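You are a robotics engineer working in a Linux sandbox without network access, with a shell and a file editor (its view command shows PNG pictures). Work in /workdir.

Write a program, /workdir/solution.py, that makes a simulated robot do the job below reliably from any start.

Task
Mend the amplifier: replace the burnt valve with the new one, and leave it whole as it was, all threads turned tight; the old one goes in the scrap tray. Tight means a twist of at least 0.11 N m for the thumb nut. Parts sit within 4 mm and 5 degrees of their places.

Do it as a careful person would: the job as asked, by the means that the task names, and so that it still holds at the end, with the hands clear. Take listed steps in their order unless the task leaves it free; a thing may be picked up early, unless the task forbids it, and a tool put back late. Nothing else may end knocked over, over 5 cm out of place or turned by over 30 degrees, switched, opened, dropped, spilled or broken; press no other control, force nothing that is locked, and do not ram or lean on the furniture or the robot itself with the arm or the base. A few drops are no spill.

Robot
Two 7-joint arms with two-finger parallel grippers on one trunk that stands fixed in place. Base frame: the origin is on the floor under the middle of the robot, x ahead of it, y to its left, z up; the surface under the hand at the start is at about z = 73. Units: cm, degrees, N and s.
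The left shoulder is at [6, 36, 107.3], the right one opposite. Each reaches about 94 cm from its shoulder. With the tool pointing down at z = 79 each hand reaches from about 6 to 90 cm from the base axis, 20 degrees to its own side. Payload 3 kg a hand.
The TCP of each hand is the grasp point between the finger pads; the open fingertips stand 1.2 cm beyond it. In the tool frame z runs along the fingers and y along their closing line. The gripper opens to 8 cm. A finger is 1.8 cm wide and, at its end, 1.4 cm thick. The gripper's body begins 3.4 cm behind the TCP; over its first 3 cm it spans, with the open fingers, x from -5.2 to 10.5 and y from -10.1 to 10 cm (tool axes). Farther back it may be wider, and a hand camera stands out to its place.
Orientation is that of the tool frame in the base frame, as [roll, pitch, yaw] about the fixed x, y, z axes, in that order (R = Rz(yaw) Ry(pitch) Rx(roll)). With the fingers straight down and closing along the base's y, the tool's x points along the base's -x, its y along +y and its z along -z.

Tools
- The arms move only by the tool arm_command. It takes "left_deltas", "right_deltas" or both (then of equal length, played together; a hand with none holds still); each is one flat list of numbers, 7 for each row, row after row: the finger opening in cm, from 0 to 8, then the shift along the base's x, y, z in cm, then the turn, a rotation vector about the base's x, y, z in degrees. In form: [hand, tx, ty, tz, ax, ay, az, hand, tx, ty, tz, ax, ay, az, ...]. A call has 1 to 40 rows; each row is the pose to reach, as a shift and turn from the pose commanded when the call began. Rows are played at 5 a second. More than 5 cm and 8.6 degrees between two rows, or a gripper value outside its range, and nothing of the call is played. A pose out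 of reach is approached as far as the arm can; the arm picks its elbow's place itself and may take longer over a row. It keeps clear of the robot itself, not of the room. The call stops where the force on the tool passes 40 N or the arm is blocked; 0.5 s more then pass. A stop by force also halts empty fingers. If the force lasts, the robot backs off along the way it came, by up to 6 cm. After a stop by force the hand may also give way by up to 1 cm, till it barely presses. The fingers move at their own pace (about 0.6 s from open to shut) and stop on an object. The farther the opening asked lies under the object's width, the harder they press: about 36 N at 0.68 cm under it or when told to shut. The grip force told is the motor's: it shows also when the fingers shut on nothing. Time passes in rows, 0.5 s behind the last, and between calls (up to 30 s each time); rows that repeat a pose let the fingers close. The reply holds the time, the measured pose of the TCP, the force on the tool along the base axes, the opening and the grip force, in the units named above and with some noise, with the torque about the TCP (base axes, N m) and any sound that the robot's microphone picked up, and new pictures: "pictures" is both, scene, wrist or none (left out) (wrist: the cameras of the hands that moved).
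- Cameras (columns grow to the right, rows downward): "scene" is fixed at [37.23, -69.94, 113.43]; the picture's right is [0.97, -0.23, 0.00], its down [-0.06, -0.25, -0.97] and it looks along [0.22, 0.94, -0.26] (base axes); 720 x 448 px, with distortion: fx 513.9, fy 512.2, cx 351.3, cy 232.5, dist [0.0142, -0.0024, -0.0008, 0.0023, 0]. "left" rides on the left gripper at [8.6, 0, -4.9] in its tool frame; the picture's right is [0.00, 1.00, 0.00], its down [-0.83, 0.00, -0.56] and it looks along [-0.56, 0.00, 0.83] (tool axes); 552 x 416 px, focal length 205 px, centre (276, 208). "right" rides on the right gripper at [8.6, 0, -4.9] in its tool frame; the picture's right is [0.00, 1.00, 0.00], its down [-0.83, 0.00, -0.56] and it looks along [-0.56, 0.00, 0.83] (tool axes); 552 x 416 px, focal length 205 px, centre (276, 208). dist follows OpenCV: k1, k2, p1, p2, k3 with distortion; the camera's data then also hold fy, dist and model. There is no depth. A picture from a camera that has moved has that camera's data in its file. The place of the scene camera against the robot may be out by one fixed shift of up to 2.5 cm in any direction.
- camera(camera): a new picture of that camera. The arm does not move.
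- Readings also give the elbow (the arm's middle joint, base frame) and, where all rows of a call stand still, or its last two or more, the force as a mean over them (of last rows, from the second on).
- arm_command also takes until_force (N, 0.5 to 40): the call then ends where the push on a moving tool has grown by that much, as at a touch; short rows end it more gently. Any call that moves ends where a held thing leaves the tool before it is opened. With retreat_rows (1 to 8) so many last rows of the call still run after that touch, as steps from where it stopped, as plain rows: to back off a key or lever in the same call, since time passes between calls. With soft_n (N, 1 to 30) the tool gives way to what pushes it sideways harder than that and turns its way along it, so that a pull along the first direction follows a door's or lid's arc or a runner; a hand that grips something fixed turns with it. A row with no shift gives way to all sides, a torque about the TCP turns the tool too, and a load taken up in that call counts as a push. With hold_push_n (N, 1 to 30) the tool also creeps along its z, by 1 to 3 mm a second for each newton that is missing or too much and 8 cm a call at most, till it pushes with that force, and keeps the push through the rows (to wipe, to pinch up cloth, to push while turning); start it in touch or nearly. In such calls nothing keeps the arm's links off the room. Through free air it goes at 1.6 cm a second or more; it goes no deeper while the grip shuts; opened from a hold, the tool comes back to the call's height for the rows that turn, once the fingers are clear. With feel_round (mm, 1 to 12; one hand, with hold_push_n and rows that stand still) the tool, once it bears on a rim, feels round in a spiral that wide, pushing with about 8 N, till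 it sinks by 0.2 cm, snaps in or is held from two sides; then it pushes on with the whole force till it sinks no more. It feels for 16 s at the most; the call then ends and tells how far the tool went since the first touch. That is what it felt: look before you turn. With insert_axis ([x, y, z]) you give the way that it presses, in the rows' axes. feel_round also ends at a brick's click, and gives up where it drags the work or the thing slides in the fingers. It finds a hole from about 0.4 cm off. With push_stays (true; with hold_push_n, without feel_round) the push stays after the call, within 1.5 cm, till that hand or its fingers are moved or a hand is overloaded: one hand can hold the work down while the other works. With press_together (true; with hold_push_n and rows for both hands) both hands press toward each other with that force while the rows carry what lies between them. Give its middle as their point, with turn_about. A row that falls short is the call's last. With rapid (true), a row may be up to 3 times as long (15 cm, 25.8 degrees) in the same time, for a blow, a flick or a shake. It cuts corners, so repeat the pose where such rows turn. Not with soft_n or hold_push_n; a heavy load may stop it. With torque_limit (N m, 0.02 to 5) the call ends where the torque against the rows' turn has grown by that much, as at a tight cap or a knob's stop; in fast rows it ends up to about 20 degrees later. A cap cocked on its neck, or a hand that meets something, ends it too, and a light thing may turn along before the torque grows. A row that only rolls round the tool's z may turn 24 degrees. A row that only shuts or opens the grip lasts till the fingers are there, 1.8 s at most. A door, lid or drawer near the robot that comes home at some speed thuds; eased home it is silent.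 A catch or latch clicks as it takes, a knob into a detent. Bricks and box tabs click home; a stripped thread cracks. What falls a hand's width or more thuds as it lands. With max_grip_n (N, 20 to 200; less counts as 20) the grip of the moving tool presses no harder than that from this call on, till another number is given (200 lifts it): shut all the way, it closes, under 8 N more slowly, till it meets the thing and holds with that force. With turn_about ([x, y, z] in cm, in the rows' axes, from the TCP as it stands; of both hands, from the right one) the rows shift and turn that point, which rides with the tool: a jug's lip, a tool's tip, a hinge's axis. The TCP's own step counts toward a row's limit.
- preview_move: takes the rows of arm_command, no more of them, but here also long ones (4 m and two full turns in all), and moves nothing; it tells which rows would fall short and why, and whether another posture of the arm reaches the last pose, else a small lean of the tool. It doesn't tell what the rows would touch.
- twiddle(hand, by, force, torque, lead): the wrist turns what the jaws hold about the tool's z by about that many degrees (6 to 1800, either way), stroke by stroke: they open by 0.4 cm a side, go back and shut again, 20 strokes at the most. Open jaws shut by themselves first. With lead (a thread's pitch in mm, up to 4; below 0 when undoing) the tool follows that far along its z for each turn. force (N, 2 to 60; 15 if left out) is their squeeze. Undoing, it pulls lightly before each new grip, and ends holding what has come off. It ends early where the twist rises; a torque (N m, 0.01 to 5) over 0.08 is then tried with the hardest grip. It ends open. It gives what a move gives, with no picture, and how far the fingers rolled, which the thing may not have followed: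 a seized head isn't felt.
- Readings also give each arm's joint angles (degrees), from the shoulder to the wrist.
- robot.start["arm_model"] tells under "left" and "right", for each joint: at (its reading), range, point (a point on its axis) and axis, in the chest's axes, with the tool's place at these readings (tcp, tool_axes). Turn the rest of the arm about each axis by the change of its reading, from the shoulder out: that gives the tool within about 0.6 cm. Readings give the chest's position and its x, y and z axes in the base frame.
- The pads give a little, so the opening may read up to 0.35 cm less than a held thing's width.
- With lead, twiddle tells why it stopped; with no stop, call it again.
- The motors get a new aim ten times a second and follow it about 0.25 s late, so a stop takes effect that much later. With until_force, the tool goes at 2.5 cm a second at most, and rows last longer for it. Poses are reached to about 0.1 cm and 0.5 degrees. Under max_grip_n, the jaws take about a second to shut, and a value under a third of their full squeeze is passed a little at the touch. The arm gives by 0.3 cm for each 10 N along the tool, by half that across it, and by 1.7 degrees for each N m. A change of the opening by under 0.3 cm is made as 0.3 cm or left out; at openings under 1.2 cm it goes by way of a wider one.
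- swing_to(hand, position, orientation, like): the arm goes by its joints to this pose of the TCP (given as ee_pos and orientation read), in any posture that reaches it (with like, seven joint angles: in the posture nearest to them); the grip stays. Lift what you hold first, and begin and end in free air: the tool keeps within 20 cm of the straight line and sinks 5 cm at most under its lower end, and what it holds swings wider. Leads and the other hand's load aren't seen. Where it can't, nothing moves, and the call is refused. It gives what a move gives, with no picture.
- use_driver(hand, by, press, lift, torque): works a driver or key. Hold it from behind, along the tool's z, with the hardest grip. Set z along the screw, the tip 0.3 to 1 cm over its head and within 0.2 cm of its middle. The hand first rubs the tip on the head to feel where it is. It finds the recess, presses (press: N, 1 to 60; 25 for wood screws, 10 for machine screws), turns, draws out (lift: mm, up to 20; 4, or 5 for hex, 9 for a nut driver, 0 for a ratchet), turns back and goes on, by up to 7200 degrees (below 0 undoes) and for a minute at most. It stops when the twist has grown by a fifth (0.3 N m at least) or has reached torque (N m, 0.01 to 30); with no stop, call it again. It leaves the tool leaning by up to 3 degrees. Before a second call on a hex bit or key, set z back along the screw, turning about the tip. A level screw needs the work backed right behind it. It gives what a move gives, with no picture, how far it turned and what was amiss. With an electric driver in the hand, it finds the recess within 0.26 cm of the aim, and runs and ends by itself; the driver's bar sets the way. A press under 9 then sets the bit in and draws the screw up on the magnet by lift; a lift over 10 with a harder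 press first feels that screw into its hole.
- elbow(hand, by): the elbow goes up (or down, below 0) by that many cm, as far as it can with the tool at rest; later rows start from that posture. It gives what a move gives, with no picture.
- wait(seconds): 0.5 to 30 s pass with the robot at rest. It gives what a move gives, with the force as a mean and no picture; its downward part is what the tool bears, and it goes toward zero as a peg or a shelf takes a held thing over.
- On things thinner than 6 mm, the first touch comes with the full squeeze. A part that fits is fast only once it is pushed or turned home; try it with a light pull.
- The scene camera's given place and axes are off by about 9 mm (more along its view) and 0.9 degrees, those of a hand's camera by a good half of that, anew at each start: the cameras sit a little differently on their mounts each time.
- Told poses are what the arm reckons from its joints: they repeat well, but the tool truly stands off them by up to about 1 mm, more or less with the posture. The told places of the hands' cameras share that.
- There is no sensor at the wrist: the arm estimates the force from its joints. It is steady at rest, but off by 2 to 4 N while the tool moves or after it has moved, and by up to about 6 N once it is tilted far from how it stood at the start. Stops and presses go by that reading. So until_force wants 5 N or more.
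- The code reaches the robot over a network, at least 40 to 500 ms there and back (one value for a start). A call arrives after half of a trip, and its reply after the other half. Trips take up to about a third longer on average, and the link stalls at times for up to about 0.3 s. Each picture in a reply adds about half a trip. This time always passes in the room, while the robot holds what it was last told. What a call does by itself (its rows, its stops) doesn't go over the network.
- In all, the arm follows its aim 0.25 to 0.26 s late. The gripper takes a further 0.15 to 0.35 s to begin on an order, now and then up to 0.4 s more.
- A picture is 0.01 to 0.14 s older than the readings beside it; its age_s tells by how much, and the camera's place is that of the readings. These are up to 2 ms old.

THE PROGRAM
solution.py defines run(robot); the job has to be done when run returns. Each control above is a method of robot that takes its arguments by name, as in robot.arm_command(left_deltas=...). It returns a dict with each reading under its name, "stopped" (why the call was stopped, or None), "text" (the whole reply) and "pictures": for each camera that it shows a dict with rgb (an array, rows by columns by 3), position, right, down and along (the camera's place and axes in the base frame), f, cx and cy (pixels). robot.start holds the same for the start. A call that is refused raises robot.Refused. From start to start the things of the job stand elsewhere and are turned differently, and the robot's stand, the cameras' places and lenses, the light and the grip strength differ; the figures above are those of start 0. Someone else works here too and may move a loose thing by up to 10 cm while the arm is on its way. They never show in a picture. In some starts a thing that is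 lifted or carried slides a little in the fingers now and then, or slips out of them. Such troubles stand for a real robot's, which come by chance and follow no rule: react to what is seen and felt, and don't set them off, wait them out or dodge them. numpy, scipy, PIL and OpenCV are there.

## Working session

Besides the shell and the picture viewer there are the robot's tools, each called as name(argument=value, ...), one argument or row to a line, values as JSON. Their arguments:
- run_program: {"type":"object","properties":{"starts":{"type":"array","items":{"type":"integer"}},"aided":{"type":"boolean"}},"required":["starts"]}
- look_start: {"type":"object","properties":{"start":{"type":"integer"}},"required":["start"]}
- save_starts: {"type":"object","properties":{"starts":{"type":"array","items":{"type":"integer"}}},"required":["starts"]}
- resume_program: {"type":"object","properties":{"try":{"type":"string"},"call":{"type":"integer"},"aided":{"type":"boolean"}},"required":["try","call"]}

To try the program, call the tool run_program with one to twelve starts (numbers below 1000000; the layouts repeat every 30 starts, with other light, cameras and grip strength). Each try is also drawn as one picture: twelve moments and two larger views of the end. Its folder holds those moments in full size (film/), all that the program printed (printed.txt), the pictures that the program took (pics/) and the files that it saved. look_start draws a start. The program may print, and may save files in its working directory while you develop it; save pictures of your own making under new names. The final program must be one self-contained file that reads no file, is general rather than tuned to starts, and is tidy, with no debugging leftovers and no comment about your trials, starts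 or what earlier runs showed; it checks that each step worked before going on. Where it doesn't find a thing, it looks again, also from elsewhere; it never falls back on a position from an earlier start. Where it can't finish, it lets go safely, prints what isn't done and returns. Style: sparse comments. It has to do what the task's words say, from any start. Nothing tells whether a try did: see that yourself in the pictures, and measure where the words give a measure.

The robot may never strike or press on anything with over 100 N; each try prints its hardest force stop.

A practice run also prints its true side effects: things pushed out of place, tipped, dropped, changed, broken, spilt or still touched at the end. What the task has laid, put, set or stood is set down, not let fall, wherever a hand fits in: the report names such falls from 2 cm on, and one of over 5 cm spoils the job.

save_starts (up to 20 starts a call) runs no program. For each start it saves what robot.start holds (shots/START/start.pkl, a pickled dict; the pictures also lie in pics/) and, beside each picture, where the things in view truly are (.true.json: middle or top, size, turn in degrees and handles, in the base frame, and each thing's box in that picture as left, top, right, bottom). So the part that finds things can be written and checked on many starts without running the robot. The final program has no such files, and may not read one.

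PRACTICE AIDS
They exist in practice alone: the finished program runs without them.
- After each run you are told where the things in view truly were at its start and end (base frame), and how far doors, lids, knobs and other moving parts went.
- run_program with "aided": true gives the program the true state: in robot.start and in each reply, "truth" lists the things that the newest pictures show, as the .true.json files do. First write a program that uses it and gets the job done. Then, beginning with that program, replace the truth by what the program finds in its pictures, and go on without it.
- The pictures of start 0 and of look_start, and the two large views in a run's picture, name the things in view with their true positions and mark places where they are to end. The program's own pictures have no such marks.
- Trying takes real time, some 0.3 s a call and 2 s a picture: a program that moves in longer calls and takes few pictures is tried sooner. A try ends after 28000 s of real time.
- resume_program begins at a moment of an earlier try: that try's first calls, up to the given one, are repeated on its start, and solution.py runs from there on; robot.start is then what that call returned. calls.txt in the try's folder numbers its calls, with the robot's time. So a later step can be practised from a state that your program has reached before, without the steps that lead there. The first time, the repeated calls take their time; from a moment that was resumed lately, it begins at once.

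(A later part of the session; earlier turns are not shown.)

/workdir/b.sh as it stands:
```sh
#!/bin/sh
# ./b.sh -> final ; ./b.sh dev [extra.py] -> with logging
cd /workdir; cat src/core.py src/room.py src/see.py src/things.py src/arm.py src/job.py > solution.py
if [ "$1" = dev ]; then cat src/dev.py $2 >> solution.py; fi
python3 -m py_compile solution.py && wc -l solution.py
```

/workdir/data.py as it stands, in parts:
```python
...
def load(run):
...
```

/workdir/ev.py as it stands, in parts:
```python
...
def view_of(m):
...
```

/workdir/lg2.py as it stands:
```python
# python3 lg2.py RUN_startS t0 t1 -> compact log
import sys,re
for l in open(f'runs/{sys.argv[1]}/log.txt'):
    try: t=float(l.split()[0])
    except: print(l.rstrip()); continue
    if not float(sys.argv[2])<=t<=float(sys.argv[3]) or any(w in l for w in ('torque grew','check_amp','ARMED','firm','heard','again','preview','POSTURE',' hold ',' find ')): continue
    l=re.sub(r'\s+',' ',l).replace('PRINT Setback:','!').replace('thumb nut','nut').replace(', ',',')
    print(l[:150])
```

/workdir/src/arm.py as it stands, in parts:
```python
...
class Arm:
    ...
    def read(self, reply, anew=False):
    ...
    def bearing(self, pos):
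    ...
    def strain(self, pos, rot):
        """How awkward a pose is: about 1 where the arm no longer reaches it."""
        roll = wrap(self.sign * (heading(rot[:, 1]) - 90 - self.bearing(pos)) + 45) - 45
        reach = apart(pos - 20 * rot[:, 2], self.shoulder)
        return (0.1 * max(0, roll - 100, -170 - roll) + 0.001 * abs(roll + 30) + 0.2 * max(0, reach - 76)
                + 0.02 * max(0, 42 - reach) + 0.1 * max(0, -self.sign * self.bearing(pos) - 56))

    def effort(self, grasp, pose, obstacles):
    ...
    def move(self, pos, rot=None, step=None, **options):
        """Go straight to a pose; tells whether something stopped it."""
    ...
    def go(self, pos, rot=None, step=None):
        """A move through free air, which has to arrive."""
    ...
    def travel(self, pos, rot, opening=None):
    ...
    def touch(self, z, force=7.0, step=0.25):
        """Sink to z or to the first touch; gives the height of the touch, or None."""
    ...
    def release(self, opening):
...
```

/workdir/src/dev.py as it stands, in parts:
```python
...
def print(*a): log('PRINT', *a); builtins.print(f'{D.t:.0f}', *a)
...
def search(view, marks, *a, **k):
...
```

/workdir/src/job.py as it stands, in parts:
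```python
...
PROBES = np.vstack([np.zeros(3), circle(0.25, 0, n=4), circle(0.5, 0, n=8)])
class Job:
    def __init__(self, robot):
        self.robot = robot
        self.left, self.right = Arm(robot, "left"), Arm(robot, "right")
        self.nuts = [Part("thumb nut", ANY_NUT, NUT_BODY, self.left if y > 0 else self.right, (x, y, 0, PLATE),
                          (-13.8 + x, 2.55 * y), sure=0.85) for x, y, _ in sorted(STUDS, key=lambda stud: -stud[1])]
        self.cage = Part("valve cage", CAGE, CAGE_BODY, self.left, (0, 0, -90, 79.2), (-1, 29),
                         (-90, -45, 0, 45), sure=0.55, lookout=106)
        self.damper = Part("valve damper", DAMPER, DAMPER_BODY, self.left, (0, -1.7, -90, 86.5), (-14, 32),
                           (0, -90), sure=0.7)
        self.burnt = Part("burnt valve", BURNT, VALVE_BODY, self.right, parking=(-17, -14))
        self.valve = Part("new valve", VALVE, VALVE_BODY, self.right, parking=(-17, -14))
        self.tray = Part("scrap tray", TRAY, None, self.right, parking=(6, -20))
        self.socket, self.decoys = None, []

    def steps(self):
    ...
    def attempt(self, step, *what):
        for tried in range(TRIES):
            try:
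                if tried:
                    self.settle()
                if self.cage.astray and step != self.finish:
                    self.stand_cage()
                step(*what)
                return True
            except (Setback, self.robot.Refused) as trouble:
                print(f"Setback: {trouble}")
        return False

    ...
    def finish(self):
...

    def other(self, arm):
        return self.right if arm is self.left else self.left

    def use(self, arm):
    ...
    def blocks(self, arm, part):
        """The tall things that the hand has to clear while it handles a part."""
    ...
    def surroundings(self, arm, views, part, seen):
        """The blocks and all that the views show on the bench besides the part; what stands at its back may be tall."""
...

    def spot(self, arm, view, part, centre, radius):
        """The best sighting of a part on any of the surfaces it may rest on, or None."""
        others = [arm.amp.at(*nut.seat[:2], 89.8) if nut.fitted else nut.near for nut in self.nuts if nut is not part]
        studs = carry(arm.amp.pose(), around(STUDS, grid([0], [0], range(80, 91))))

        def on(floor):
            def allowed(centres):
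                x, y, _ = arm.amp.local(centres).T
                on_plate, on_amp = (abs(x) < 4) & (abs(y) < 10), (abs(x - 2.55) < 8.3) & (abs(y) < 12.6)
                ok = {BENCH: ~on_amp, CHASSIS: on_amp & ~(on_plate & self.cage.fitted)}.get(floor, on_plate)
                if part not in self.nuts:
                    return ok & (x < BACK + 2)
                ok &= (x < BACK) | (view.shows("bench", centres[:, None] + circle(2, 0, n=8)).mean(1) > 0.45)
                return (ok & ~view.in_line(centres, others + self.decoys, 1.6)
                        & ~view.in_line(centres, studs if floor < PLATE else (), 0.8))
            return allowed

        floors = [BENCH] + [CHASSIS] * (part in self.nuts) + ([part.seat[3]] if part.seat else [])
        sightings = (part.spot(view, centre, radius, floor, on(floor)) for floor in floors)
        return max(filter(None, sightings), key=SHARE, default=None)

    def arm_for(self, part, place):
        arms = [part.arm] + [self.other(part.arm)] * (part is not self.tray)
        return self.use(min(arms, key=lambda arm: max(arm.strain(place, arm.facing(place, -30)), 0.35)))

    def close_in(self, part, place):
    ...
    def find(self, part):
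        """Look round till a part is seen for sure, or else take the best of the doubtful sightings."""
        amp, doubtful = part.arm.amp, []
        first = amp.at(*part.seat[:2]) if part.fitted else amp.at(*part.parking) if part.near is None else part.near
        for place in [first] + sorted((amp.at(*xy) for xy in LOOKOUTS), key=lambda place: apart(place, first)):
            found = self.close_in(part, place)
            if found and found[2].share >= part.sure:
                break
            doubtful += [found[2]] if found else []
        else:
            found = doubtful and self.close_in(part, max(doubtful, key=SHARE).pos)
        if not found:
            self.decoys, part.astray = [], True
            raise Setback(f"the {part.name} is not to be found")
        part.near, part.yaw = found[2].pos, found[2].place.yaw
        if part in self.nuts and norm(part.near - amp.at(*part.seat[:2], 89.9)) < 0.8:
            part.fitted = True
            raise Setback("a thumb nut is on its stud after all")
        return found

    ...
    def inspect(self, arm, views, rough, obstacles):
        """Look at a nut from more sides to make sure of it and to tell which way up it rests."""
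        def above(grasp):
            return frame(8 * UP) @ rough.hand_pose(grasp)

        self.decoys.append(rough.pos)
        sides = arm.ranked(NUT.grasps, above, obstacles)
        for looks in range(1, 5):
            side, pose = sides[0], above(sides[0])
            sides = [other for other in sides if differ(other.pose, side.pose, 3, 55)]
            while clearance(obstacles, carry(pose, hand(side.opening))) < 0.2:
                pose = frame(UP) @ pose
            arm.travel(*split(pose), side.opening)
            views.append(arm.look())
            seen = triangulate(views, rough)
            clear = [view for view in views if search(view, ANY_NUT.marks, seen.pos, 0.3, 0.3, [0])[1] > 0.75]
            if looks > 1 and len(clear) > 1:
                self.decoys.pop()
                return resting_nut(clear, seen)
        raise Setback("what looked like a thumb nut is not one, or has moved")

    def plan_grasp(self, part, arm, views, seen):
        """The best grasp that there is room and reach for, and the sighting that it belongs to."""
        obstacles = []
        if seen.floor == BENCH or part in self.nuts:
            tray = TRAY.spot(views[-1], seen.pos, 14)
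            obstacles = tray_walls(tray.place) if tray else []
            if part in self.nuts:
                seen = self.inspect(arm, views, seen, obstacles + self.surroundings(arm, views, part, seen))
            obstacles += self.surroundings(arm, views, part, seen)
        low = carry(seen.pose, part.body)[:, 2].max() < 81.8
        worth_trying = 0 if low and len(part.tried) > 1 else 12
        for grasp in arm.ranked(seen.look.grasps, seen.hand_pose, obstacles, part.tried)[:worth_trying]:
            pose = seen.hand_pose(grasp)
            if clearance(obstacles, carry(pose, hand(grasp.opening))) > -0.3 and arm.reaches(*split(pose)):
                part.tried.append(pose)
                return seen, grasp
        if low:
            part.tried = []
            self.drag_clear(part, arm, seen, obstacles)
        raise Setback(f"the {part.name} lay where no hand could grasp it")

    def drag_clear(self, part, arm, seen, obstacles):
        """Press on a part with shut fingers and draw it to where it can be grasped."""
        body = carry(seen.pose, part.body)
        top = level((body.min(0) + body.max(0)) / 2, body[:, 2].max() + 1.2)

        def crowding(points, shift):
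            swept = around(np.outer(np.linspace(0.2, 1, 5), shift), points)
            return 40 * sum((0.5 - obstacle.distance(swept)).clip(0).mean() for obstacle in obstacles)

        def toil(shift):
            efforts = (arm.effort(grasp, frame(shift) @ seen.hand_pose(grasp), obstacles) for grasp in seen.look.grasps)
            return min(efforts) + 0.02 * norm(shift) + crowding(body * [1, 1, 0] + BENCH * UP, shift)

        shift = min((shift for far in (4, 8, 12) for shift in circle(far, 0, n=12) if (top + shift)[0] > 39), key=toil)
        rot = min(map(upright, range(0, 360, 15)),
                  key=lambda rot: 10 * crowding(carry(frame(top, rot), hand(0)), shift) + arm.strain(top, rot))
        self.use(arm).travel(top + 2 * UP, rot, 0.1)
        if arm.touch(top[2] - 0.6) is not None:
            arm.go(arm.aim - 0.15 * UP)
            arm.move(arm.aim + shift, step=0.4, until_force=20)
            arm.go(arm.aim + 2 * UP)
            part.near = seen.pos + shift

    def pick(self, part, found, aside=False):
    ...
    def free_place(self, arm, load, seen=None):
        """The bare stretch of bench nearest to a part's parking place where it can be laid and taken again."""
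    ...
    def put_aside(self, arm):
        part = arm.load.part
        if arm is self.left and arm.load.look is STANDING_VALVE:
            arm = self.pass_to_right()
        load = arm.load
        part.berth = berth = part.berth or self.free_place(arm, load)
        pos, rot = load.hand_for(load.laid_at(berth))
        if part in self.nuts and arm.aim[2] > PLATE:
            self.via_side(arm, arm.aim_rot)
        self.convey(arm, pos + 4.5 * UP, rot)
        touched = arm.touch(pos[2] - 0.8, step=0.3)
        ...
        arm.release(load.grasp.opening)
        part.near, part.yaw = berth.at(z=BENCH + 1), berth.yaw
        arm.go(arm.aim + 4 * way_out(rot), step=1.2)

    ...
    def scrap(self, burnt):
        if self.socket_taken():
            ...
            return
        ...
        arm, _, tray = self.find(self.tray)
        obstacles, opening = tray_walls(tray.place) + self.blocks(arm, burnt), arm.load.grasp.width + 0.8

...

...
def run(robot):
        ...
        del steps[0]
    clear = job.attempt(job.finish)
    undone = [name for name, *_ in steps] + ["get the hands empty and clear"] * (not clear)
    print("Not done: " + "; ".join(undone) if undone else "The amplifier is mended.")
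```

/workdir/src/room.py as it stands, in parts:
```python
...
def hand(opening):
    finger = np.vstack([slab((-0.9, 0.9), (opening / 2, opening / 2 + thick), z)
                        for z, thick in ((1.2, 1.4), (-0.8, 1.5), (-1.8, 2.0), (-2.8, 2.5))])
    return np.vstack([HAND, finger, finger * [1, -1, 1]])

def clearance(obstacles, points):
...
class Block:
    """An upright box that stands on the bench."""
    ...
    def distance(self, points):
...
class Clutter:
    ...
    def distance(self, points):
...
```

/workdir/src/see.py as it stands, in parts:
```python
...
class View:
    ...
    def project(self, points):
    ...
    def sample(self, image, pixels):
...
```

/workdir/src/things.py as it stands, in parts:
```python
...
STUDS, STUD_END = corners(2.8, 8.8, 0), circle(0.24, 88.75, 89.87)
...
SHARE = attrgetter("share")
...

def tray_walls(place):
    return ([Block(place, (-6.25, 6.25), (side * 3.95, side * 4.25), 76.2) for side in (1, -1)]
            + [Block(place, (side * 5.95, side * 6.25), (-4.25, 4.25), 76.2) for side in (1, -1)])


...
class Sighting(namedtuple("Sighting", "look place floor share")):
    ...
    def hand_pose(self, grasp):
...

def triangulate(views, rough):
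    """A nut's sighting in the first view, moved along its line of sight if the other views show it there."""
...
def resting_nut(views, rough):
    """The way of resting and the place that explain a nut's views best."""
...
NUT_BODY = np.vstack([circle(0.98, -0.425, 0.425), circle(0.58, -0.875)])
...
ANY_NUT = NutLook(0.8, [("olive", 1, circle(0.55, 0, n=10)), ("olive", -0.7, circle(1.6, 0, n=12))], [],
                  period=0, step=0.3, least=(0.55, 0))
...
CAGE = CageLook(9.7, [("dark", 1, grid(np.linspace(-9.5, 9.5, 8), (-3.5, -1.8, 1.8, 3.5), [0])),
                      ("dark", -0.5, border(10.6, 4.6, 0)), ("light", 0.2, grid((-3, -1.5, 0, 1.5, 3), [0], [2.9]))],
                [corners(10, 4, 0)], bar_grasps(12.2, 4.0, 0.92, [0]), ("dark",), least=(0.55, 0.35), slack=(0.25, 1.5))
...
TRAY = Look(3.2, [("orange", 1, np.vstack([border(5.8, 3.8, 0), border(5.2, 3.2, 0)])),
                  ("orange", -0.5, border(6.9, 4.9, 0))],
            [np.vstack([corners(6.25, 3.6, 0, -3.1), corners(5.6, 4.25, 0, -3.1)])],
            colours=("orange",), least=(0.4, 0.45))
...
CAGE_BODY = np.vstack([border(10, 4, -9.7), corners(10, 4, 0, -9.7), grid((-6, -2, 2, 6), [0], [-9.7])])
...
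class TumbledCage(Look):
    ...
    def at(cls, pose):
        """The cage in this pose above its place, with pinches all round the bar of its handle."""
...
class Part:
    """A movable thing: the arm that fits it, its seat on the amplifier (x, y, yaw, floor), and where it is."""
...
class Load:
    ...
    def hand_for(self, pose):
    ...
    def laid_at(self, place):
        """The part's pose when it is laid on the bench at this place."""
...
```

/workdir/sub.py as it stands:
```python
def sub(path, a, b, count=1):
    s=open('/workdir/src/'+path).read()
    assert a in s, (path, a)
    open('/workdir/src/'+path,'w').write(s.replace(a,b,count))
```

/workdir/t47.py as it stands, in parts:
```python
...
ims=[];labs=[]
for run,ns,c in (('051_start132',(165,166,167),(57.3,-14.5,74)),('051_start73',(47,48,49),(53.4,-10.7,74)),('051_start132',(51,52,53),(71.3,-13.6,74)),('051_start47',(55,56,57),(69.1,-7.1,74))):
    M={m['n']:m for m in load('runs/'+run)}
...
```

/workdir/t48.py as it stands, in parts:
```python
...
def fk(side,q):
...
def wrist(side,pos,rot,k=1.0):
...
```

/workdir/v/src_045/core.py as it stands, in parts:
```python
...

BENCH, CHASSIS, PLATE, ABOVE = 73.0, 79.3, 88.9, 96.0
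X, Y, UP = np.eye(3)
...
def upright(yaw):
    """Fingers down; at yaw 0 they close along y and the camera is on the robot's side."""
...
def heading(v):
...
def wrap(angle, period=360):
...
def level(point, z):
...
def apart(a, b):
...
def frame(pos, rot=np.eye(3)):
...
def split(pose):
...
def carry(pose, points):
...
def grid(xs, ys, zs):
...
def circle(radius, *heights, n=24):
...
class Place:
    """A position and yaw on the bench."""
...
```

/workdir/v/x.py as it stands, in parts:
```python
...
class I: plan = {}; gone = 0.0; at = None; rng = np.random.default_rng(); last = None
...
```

```bash
cd /workdir && rm -rf v/src_051 && cp -r src v/src_051 && python3 - <<'E'
from sub import sub
sub('core.py','''BENCH, CHASSIS, PLATE, ABOVE = 73.0, 79.3, 88.9, 96.0''','''BENCH, TRAY_FLOOR, CHASSIS, PLATE, ABOVE = 73.0, 73.4, 79.3, 88.9, 96.0''')
sub('room.py','''((1.2, 1.4), (-0.8, 1.5), (-1.8, 2.0), (-2.8, 2.5))''','''((1.2, 1.4), (0.2, 1.45), (-0.8, 1.5), (-1.8, 2.0), (-2.8, 2.5))''')
sub('things.py','''def tray_walls(place):
    return ([Block(place, (-6.25, 6.25), (side * 3.95, side * 4.25), 76.2) for side in (1, -1)]
            + [Block(place, (side * 5.95, side * 6.25), (-4.25, 4.25), 76.2) for side in (1, -1)])
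''','''def tray_block(place):
    return Block(place, (-6.25, 6.25), (-4.25, 4.25), 76.2)


def tray_walls(place, thick):
    return ([Block(place, (-6 - thick, 6 + thick), (side * 3.95, side * (3.95 + thick)), 76.2) for side in (1, -1)]
            + [Block(place, (side * 5.95, side * (5.95 + thick)), (-4, 4), 76.2) for side in (1, -1)])
''')
sub('arm.py','''        roll = wrap(self.sign * (heading(rot[:, 1]) - 90 - self.bearing(pos)) + 45) - 45
        reach = apart(pos - 20 * rot[:, 2], self.shoulder)
        return (0.1 * max(0, roll - 100, -170 - roll) + 0.001 * abs(roll + 30) + 0.2 * max(0, reach - 76)
                + 0.02 * max(0, 42 - reach) + 0.1 * max(0, -self.sign * self.bearing(pos) - 56))
''','''        wrist = pos - 20 * rot[:, 2] - level(self.shoulder, 107.3)
        forearm = (wrist / norm(wrist) - np.sqrt(max(0, 1 - wrist @ wrist / 82 ** 2)) * UP) @ rot
        roll, bend = wrap(self.sign * heading(-forearm) + 45) - 45, heading((forearm[2], norm(forearm[:2])))
        reach, spare = norm(wrist[:2]), 35 * norm(rot[:2, 2])
        return (0.1 * max(0, roll - 100 + spare, -170 + spare - roll) + 0.001 * abs(roll + 30)
                + 0.05 * max(0, 38 - bend) + 0.2 * max(0, reach - 76) + 0.02 * max(0, 42 - reach)
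                + 0.1 * max(0, -self.sign * self.bearing(pos) - 56))
''')
sub('job.py','''        self.socket, self.decoys = None, []
''','''        self.socket, self.decoys, self.convincing = None, [], 0.6
''')
sub('job.py','''        sightings = (part.spot(view, centre, radius, floor, on(floor)) for floor in floors)
        return max(filter(None, sightings), key=SHARE, default=None)
''','''        sightings = (part.spot(view, centre, radius, floor, on(floor)) for floor in floors)
        seen = max(filter(None, sightings), key=SHARE, default=None)
        if seen and seen.floor == BENCH and part is not self.tray and (tray := TRAY.spot(view, seen.pos, 7)):
            if tray_block(tray.place).distance(seen.pos[None]) < -0.5:
                return part.spot(view, seen.pos, 1.5, TRAY_FLOOR) or seen
        return seen
''')
sub('job.py','''            self.decoys, part.astray = [], True
''','''            self.decoys, part.astray = [], True
            self.convincing -= 0.05
''')
sub('job.py','''            if looks > 1 and len(clear) > 1:
                self.decoys.pop()
                return resting_nut(clear, seen)
''','''            if looks > 1 and len(clear) > 1 and (seen := resting_nut(clear, seen)).share > self.convincing:
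                self.decoys.pop()
                return seen
''')
sub('job.py','''        obstacles = []
        if seen.floor == BENCH or part in self.nuts:
            tray = TRAY.spot(views[-1], seen.pos, 14)
            obstacles = tray_walls(tray.place) if tray else []
            if part in self.nuts:
                seen = self.inspect(arm, views, seen, obstacles + self.surroundings(arm, views, part, seen))
            obstacles += self.surroundings(arm, views, part, seen)
        low''','''        if part in self.nuts:
            seen = self.inspect(arm, views, seen, self.in_the_way(arm, views, part, seen))
        obstacles = self.in_the_way(arm, views, part, seen) if seen.floor < CHASSIS - 1 or part in self.nuts else []
        low''')
sub('job.py','''    def spot(self, arm, view, part, centre, radius):''','''    def in_the_way(self, arm, views, part, seen):
        """The surroundings of a part that is to be picked up, with the scrap tray in its true shape."""
        tray = max(filter(None, (TRAY.spot(view, seen.pos, 14) for view in views[:3])), key=SHARE, default=None)
        if tray and seen.floor == TRAY_FLOOR:
            return self.blocks(arm, part) + tray_walls(tray.place, 9)
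        return self.surroundings(arm, views, part, seen) + ([tray_block(tray.place)] if tray else [])

    def spot(self, arm, view, part, centre, radius):''')
sub('job.py','''        shift = min((shift for far in (4, 8, 12) for shift in circle(far, 0, n=12) if (top + shift)[0] > 39), key=toil)
        rot = min(map(upright, range(0, 360, 15)),
                  key=lambda rot: 10 * crowding(carry(frame(top, rot), hand(0)), shift) + arm.strain(top, rot))
        self.use(arm).travel(top + 2 * UP, rot, 0.1)
        if arm.touch(top[2] - 0.6) is not None:
            arm.go(arm.aim - 0.15 * UP)
            arm.move(arm.aim + shift, step=0.4, until_force=20)
            arm.go(arm.aim + 2 * UP)
            part.near = seen.pos + shift
''','''        def awkward(pose):
            points, (pos, rot) = carry(pose, hand(0)), split(pose)
            room = min(clearance(obstacles, points), 0.6)
            return 10 * crowding(points, shift) + arm.strain(pos, rot) + apart(pos, top) - 3 * room

        shifts = np.vstack([circle(far, 0, n=12) for far in (2, 4, 8, 12)])
        shift = min(shifts[top[0] + shifts[:, 0] > 39], key=toil)
        pos, rot = split(min((frame(top + side, upright(yaw)) for side in PROBES for yaw in range(0, 360, 15)),
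                             key=awkward))
        self.use(arm).travel(pos + 2.5 * UP, rot, 0.1)
        if abs((arm.touch(top[2] - 0.6) or 0) - top[2]) < 0.4:
            arm.go(arm.aim - 0.15 * UP)
            arm.move(arm.aim + shift, step=0.4, until_force=20)
            part.near = seen.pos + shift
        arm.go(arm.aim + 2 * UP)
''')
sub('job.py','''        part.berth = berth = part.berth or self.free_place(arm, load)
        pos, rot = load.hand_for(load.laid_at(berth))
''','''        berth = part.berth or self.free_place(arm, load)
        part.berth = berth if part is self.cage else None
        pos, rot = load.hand_for(load.laid_at(berth))
''')
sub('job.py','''        part.near, part.yaw = berth.at(z=BENCH + 1), berth.yaw
''','''        part.berth, part.near, part.yaw = berth, berth.at(z=BENCH + 1), berth.yaw
''')
sub('job.py','''tray_walls(tray.place) + self.blocks(arm, burnt)''','''tray_walls(tray.place, 0.3) + self.blocks(arm, burnt)''')
sub('job.py','''    def other(self, arm):''','''    def let_go(self):
        """Set down whatever a hand still holds, right where it is."""
        for arm in (self.left, self.right):
            if load := arm.load:
                arm.touch(BENCH + 1.3)
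                arm.release(load.grasp.opening)
        self.finish()

    def other(self, arm):''')
sub('job.py','''                if self.cage.astray and step != self.finish:''','''                if self.cage.astray and step not in (self.finish, self.let_go):''')
sub('job.py','''    clear = job.attempt(job.finish)
''','''    clear = job.attempt(job.finish) or job.attempt(job.let_go)
''')
E
awk 'length>120' src/{core,room,see,things,arm,job}.py
cat > t49.py <<'E'
from t48 import *
R=[]
for run in glob.glob('runs/05[01]_*')+glob.glob('runs/045_*'):
    for l in open(run+'/meta.jsonl'):
        m=json.loads(l); R.append((m['side'],np.array(m['pos']),np.array(m['rot']),m['q'],m['tag']))
H={}; exec(''.join(open(f'v/src_051/{f}.py').read() for f in ('core','room','see','things','arm')),H)
def arm(cls,side):
    A=cls.__new__(cls); A.sign=1 if side=='left' else -1; A.shoulder=np.array([6,36*A.sign]); return A
d=np.array([[arm(Arm,s).strain(p,r),arm(H['Arm'],s).strain(p,r),r[2,2]] for s,p,r,q,t in R])
v=d[:,2]<-.99; print('vert diff',np.abs(d[v,0]-d[v,1]).max())
for (s,p,r,q,t),x in zip(R,d):
    if x[2]>=-.99 and (x[0]>.6 or abs(q[4])>100 or q[6]<-195 or q[6]>110): print(s,p.round(),r[:,2].round(1),x[:2].round(2),np.round(q).astype(int).tolist())
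T=fk('right',[127.5,98.6,-62.9,145.9,143.4,43.0,-209.1]); print(arm(Arm,'right').strain(*split(T)))
E
python3 t49.py | uniq | tail -30
```

```text
right [ 72. -36.  83.] [ 0.6  0.4 -0.7] [0.62 0.  ] [-49, 55, 45, 122, -16, -17, -43]
right [ 72. -36.  83.] [ 0.6  0.4 -0.7] [0.61 0.  ] [-53, 58, 55, 122, 15, -17, -74]
right [ 72. -36.  83.] [ 0.6  0.4 -0.7] [0.61 0.  ] [-52, 56, 51, 123, 2, -17, -61]
right [ 62. -24.  84.] [ 0.2 -0.4 -0.9] [1.82 0.1 ] [4, 26, 12, 122, -53, 37, 119]
right [ 62. -24.  80.] [ 0.2 -0.4 -0.9] [1.96 0.1 ] [17, 30, -2, 122, -49, 31, 119]
right [60. -7. 83.] [ 0.4  0.6 -0.7] [0.52 0.  ] [-8, 38, 38, 115, 115, 10, -157]
right [65. -9. 81.] [ 0.4  0.2 -0.9] [0.72 0.02] [8, 37, 11, 118, -39, 1, 25]
right [65. -9. 78.] [ 0.4  0.2 -0.9] [0.81 0.02] [12, 42, 6, 116, -40, -2, 27]
right [52. -9. 78.] [ 0.2  0.4 -0.9] [0.63 0.  ] [-4, 36, 38, 136, 48, -10, -85]
left [69. 61. 81.] [ 0.4  0.2 -0.9] [0.62 0.04] [-30, 40, 5, 110, -42, 7, 44]
left [69. 61. 78.] [ 0.4  0.2 -0.9] [0.72 0.04] [-28, 44, 2, 108, -43, 4, 46]
right [ 60. -14.  81.] [ 0.4  0.2 -0.9] [0.79 0.02] [9, 30, 7, 132, -27, -7, 12]
right [ 60. -14.  78.] [ 0.4  0.2 -0.9] [0.89 0.02] [14, 36, 2, 130, -26, -11, 12]
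right [ 57. -10.  83.] [ 0.6  0.4 -0.7] [2.81 0.03] [65, 32, -34, 125, 158, 22, -143]
right [ 66. -23.  83.] [ 0.6  0.4 -0.7] [1.12 0.01] [-40, 56, 55, 131, 18, -33, -66]
right [ 65. -21.  83.] [ 0.7 -0.  -0.7] [5.83 0.04] [-43, 47, 55, 126, -139, 40, 118]
right [ 68. -23.  83.] [ 0.6  0.4 -0.7] [1.13 0.01] [-37, 55, 51, 129, 14, -31, -60]
right [ 67. -18.  83.] [ 0.6  0.4 -0.7] [1.32 0.02] [-16, 46, 30, 128, -4, -32, -28]
right [ 67. -18.  83.] [ 0.6 -0.4 -0.7] [4.05 0.08] [86, 74, -59, 117, 63, 8, 28]
right [ 65. -14.  83.] [ 0.4  0.  -0.9] [0.64 0.13] [-14, 37, 32, 117, -81, 22, -97]
right [ 65. -19.  83.] [ 0.4 -0.6 -0.7] [5.05 0.11] [67, 46, -44, 114, -32, 36, 119]
right [ 49. -22.  81.] [ 0.3 -0.2 -0.9] [0.12 0.09] [-26, 20, 40, 144, -77, 27, 118]
right [ 49. -22.  78.] [ 0.2 -0.2 -1. ] [0.23 0.09] [22, 22, -8, 143, -70, 12, 118]
right [45. -6. 81.] [ 0.7 -0.2 -0.7] [0.03 0.09] [14, 26, 32, 138, -101, 52, -31]
right [45. -6. 77.] [ 0.7 -0.2 -0.7] [0.02 0.09] [15, 32, 30, 136, -105, 54, -27]
right [ 31. -13.  81.] [ 0.3  0.1 -1. ] [0.96 0.33] [-89, -11, 140, 173, 13, -17, 24]
right [ 31. -13.  78.] [ 0.3  0.1 -1. ] [1.12 0.33] [-99, -22, 147, 171, -4, -25, 39]
right [ 60. -20.  81.] [ 0.4  0.2 -0.9] [0.78 0.02] [-1, 29, 18, 137, 11, -9, -28]
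right [ 60. -20.  78.] [ 0.4  0.2 -0.9] [0.88 0.02] [0, 35, 18, 135, 10, -13, -28]
1.1345704358837345
```

```bash
cd /workdir && python3 - <<'E'
from sub import sub
sub('arm.py','0.05 * max(0, 38 - bend)','0.05 * max(0, 32 - bend)')
E
python3 t49.py | head -1
cat > t50.py <<'E'
# replay plan_grasp offline on logged views: RUN n_first n_views
from ev import *
class Stop(Exception): pass
def replay(run,n0):
    M={m['n']:m for m in load('runs/'+run)}; m=M[n0]
    J=Job.__new__(Job); arms={}
    for side in ('left','right'):
        A=Arm.__new__(Arm); A.side=side; A.sign=1 if side=='left' else -1; A.shoulder=np.array([6,36*A.sign]); A.amp=Place(m['amp'],m['amp'][2]); A.load=None; arms[side]=A
    A=arms[m['side']]; J.left,J.right=arms['left'],arms['right']
    J.nuts=[Part('n',ANY_NUT,NUT_BODY,A,(x,y,0,PLATE)) for x,y,_ in sorted(STUDS,key=lambda s:-s[1])]; J.cage=Part('c',CAGE,CAGE_BODY,A,(0,0,-90,79.2)); J.tray=None
    for p,f in zip(J.nuts,m['fitted']): p.fitted=f
    J.decoys=[]; J.convincing=.6; k=[n0]
    def look(): k[0]+=1; return view_of(M[min(k[0],n0+2)])
    A.look=look; A.reaches=lambda *a:True; A.travel=lambda *a: log.append(a); log=[]; J.use=lambda a:a
    def touch(z): raise Stop
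    A.touch=touch
    return J,A,view_of(m),next(p for p in J.nuts if not p.fitted),log
for run,n,c in (('051_start132',51,(71.3,-13.6)),('051_start47',55,(69.1,-7.1)),('051_start47',31,(66.3,-1.5)),('051_start47',64,(66.3,-7.6)),('051_start73',47,(53.4,-10.7)),('051_start132',165,(57.3,-14.5))):
    J,A,v,nut,log=replay(run,n); t=time.time()
    seen=J.spot(A,v,nut,level(c,74),2.5); print(run,n,seen.pos.round(2),seen.floor)
    for tries in (0,1):
        J,A,v,nut,log=replay(run,n); nut.tried=[np.eye(4)]*2*tries
        try:
            s,g=J.plan_grasp(nut,A,[v],seen); P=s.hand_pose(g); print('   grasp',s.pos.round(2),round(s.share,2),g.cost,P[:3,3].round(2),P[:3,2].round(2),P[:3,1].round(2))
        except Stop as e:
            import traceback; f=[f for f,_ in traceback.walk_tb(e.__traceback__) if f.f_code.co_name=='drag_clear'][0].f_locals
            print('   drag',f['top'].round(2),f['pos'].round(2),f['rot'][:,1].round(2),f['shift'].round(1),round(clearance(f['obstacles'],carry(frame(f['pos'],f['rot']),hand(0))),2))
        except Setback as e: print('   ',e)
    print('   t',round(time.time()-t,1))
E
python3 t50.py
```

```text
vert diff 0.04282097122002668
051_start132 51 [ 71.37 -13.6   74.2 ] 73.4
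   grasp [ 71.22 -13.7   74.28] 0.72 0.0 [ 71.22 -13.7   74.82] [ 0.  0. -1.] [-0.26  0.97  0.  ]
   drag [ 71.22 -13.7   75.9 ] [ 70.97 -13.7   75.9 ] [-1.  0.  0.] [-2.  0.  0.] 0.59
   t 15.9
051_start47 55 [68.88 -7.18 73.8 ] 73.0
   drag [69.13 -7.18 75.5 ] [68.63 -7.18 75.5 ] [-1.  0.  0.] [-4.  -6.9  0. ] -0.15
   drag [69.13 -7.18 75.5 ] [68.63 -7.18 75.5 ] [-1.  0.  0.] [-4.  -6.9  0. ] -0.15
   t 24.3
051_start47 31 [66.18 -1.8  73.8 ] 73.0
   drag [66.33 -1.55 75.5 ] [66.33 -2.05 75.5 ] [-1.  0.  0.] [-0. -8.  0.] 0.4
   drag [66.33 -1.55 75.5 ] [66.33 -2.05 75.5 ] [-1.  0.  0.] [-0. -8.  0.] 0.4
   t 18.7
051_start47 64 [66.01 -7.71 73.8 ] 73.0
   grasp [66.36 -7.66 73.42] 0.82 0.7 [66.36 -7.66 74.32] [ 0.  0. -1.] [-0.87  0.5   0.  ]
   drag [66.36 -7.66 75.5 ] [66.36 -7.66 75.5 ] [-1.  0.  0.] [6.9 4.  0. ] 1.35
   t 12.2
051_start73 47 [ 53.15 -10.23  73.8 ] 73.0
    what looked like a thumb nut is not one, or has moved
    what looked like a thumb nut is not one, or has moved
   t 6.5
051_start132 165 [ 57.77 -14.85  73.8 ] 73.0
   grasp [ 57.32 -15.    73.98] 0.63 0.7 [ 57.32 -15.    74.32] [ 0.  0. -1.] [-0.83 -0.55  0.  ]
   drag [ 57.32 -14.79  76.16] [ 57.32 -14.79  76.16] [-0.97  0.26  0.  ] [ 3.5 -2.   0. ] 0.2
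   t 11.2
```

```bash
cd /workdir && cat > t51.py <<'E'
from ev import *
import re
def blend(v,c):
    inner=v.sample(v.rgb,v.project(c+np.vstack([circle(0.55,0,n=10)])))
    ring=v.sample(v.rgb,v.project(c+circle(2.0,0,n=24)))
    d=np.abs(np.log(ring+10)[:,None]-np.log(inner+10)[None]).max(2)
    return (np.sort(d,1)[:,2]<0.12).mean()
out=[]
for run in sorted(glob.glob('runs/05[01]_*')):
    M={m['n']:m for m in load(run)}
    for l in open(run+'/log.txt'):
        if ' inspect ' not in l: continue
        n=int(re.search(r'#(\d+)',l)[1]); p=np.array(eval(re.search(r'\[[^\]]*\]',l)[0])); s=float(re.search(r'share ([\d.]+)',l)[1]); e=re.search(r'err \[(\S+), (\S+)\]',l)
        k='?' if not e else 'T' if abs(float(e[1]))+abs(float(e[2]))<1.5 else 'F'
        ns=[n]
        while M[ns[-1]]['tag'].startswith('inspect'): ns.append(ns[-1]-1)
        b=sorted(round(float(blend(view_of(M[i]),p)),2) for i in ns)
        if k=='F' or b[1]>0.0: print(run[5:],n,k,s,b)
E
python3 t51.py
```

```text
050_start47 70 F 0.51 [0.21, 0.25, 0.25]
051_start132 167 F 0.57 [0.29, 0.29, 0.33]
051_start132 192 F 0.51 [0.17, 0.21, 0.29, 0.33, 0.33]
051_start132 216 F 0.56 [0.29, 0.29, 0.33]
051_start132 241 F 0.52 [0.12, 0.29, 0.29, 0.33]
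051_start132 266 F 0.51 [0.04, 0.08, 0.25]
051_start132 294 F 0.47 [0.04, 0.12, 0.17, 0.29, 0.33]
051_start132 348 F 0.58 [0.04, 0.25, 0.25, 0.33]
051_start73 49 F 0.45 [0.12, 0.17, 0.33]
```

```bash
cd /workdir && python3 - <<'E'
from sub import sub
sub('job.py','''        self.socket, self.decoys, self.convincing = None, [], 0.6
''','''        self.socket, self.decoys = None, []
''')
sub('job.py','''            self.convincing -= 0.05
''','')
sub('job.py','''            clear = [view for view in views if search(view, ANY_NUT.marks, seen.pos, 0.3, 0.3, [0])[1] > 0.75]
            if looks > 1 and len(clear) > 1 and (seen := resting_nut(clear, seen)).share > self.convincing:
                self.decoys.pop()
                return seen
''','''            clear = [view for view in views if shows_nut(view, seen.pos)]
            if looks > 1 and len(clear) > 1:
                self.decoys.pop()
                return resting_nut(clear, seen)
''')
sub('things.py','''def triangulate(views, rough):''','''def shows_nut(view, centre):
    """Whether there is a brass thing here that is not just the corner of something larger."""
    inner, ring = (np.log(view.sample(view.rgb, view.project(centre + points)) + 10)
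                   for points in (circle(0.55, 0, n=10), circle(2.0, 0)))
    same_colour = (np.abs(ring[:, None] - inner).max(2) < 0.12).sum(1) > 2
    return same_colour.mean() < 0.06 and search(view, ANY_NUT.marks, centre, 0.3, 0.3, [0])[1] > 0.75


def triangulate(views, rough):''')
sub('job.py','''        pos, rot = split(min((frame(top + side, upright(yaw)) for side in PROBES for yaw in range(0, 360, 15)),
                             key=awkward))
''','''        sides = grid((0, -0.5, 0.5), (0, -0.5, 0.5, -1, 1), [0])
        pos, rot = split(min((frame(top, upright(yaw)) @ frame(side) for side in sides for yaw in range(0, 360, 30)),
                             key=awkward))
''')
E
awk 'length>120' src/{core,room,see,things,arm,job}.py; python3 t50.py
```

```text
051_start132 51 [ 71.37 -13.6   74.2 ] 73.4
   grasp [ 71.22 -13.7   74.28] 0.72 0.0 [ 71.22 -13.7   74.82] [ 0.  0. -1.] [-0.26  0.97  0.  ]
   drag [ 71.22 -13.7   75.9 ] [ 70.72 -13.7   75.9 ] [-1.  0.  0.] [-2.  0.  0.] 0.84
   t 11.3
051_start47 55 [68.88 -7.18 73.8 ] 73.0
   drag [69.13 -7.18 75.5 ] [68.13 -7.18 75.5 ] [-1.  0.  0.] [-4.  -6.9  0. ] 0.3
   drag [69.13 -7.18 75.5 ] [68.13 -7.18 75.5 ] [-1.  0.  0.] [-4.  -6.9  0. ] 0.3
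   t 18.7
051_start47 31 [66.18 -1.8  73.8 ] 73.0
   drag [66.33 -1.55 75.5 ] [66.33 -2.05 75.5 ] [-1.  0.  0.] [-0. -8.  0.] 0.4
   drag [66.33 -1.55 75.5 ] [66.33 -2.05 75.5 ] [-1.  0.  0.] [-0. -8.  0.] 0.4
   t 17.7
051_start47 64 [66.01 -7.71 73.8 ] 73.0
   grasp [66.36 -7.66 73.42] 0.82 0.7 [66.36 -7.66 74.32] [ 0.  0. -1.] [-0.87  0.5   0.  ]
   drag [66.36 -7.66 75.5 ] [66.36 -7.66 75.5 ] [-1.  0.  0.] [6.9 4.  0. ] 1.35
   t 10.3
051_start73 47 [ 53.15 -10.23  73.8 ] 73.0
    what looked like a thumb nut is not one, or has moved
    what looked like a thumb nut is not one, or has moved
   t 1.2
051_start132 165 [ 57.77 -14.85  73.8 ] 73.0
    what looked like a thumb nut is not one, or has moved
    what looked like a thumb nut is not one, or has moved
   t 1.1
```

```bash
cd /workdir && cat > e18.py <<'E'
def experiment(robot):
    job = Job(robot); steps = job.steps(); R = I.rng
    def arm_up(name, n, span):
        left = [R.integers(n)]
        def when(A):
            left[0] -= 1
            return left[0] < 0
        I.plan[name] = [(when, span)]
    for k, s in enumerate(steps[:11]):
        if k == 7 and R.random() < 0.6: arm_up('valve damper', 1, (3, 60))
        if k == 8: arm_up('burnt valve', 2, (4, 50))
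        if k == 9: arm_up('new valve', 2, (6, 50))
        if k == 10: arm_up('valve damper', 1, (15, 70))
        if not job.attempt(*s[1:]): print('FAILED', s[0]); break
    job.attempt(job.finish)
E
cat inj.py e18.py > v/x.py; ./b.sh dev v/x.py
```

```text
1888 solution.py
```

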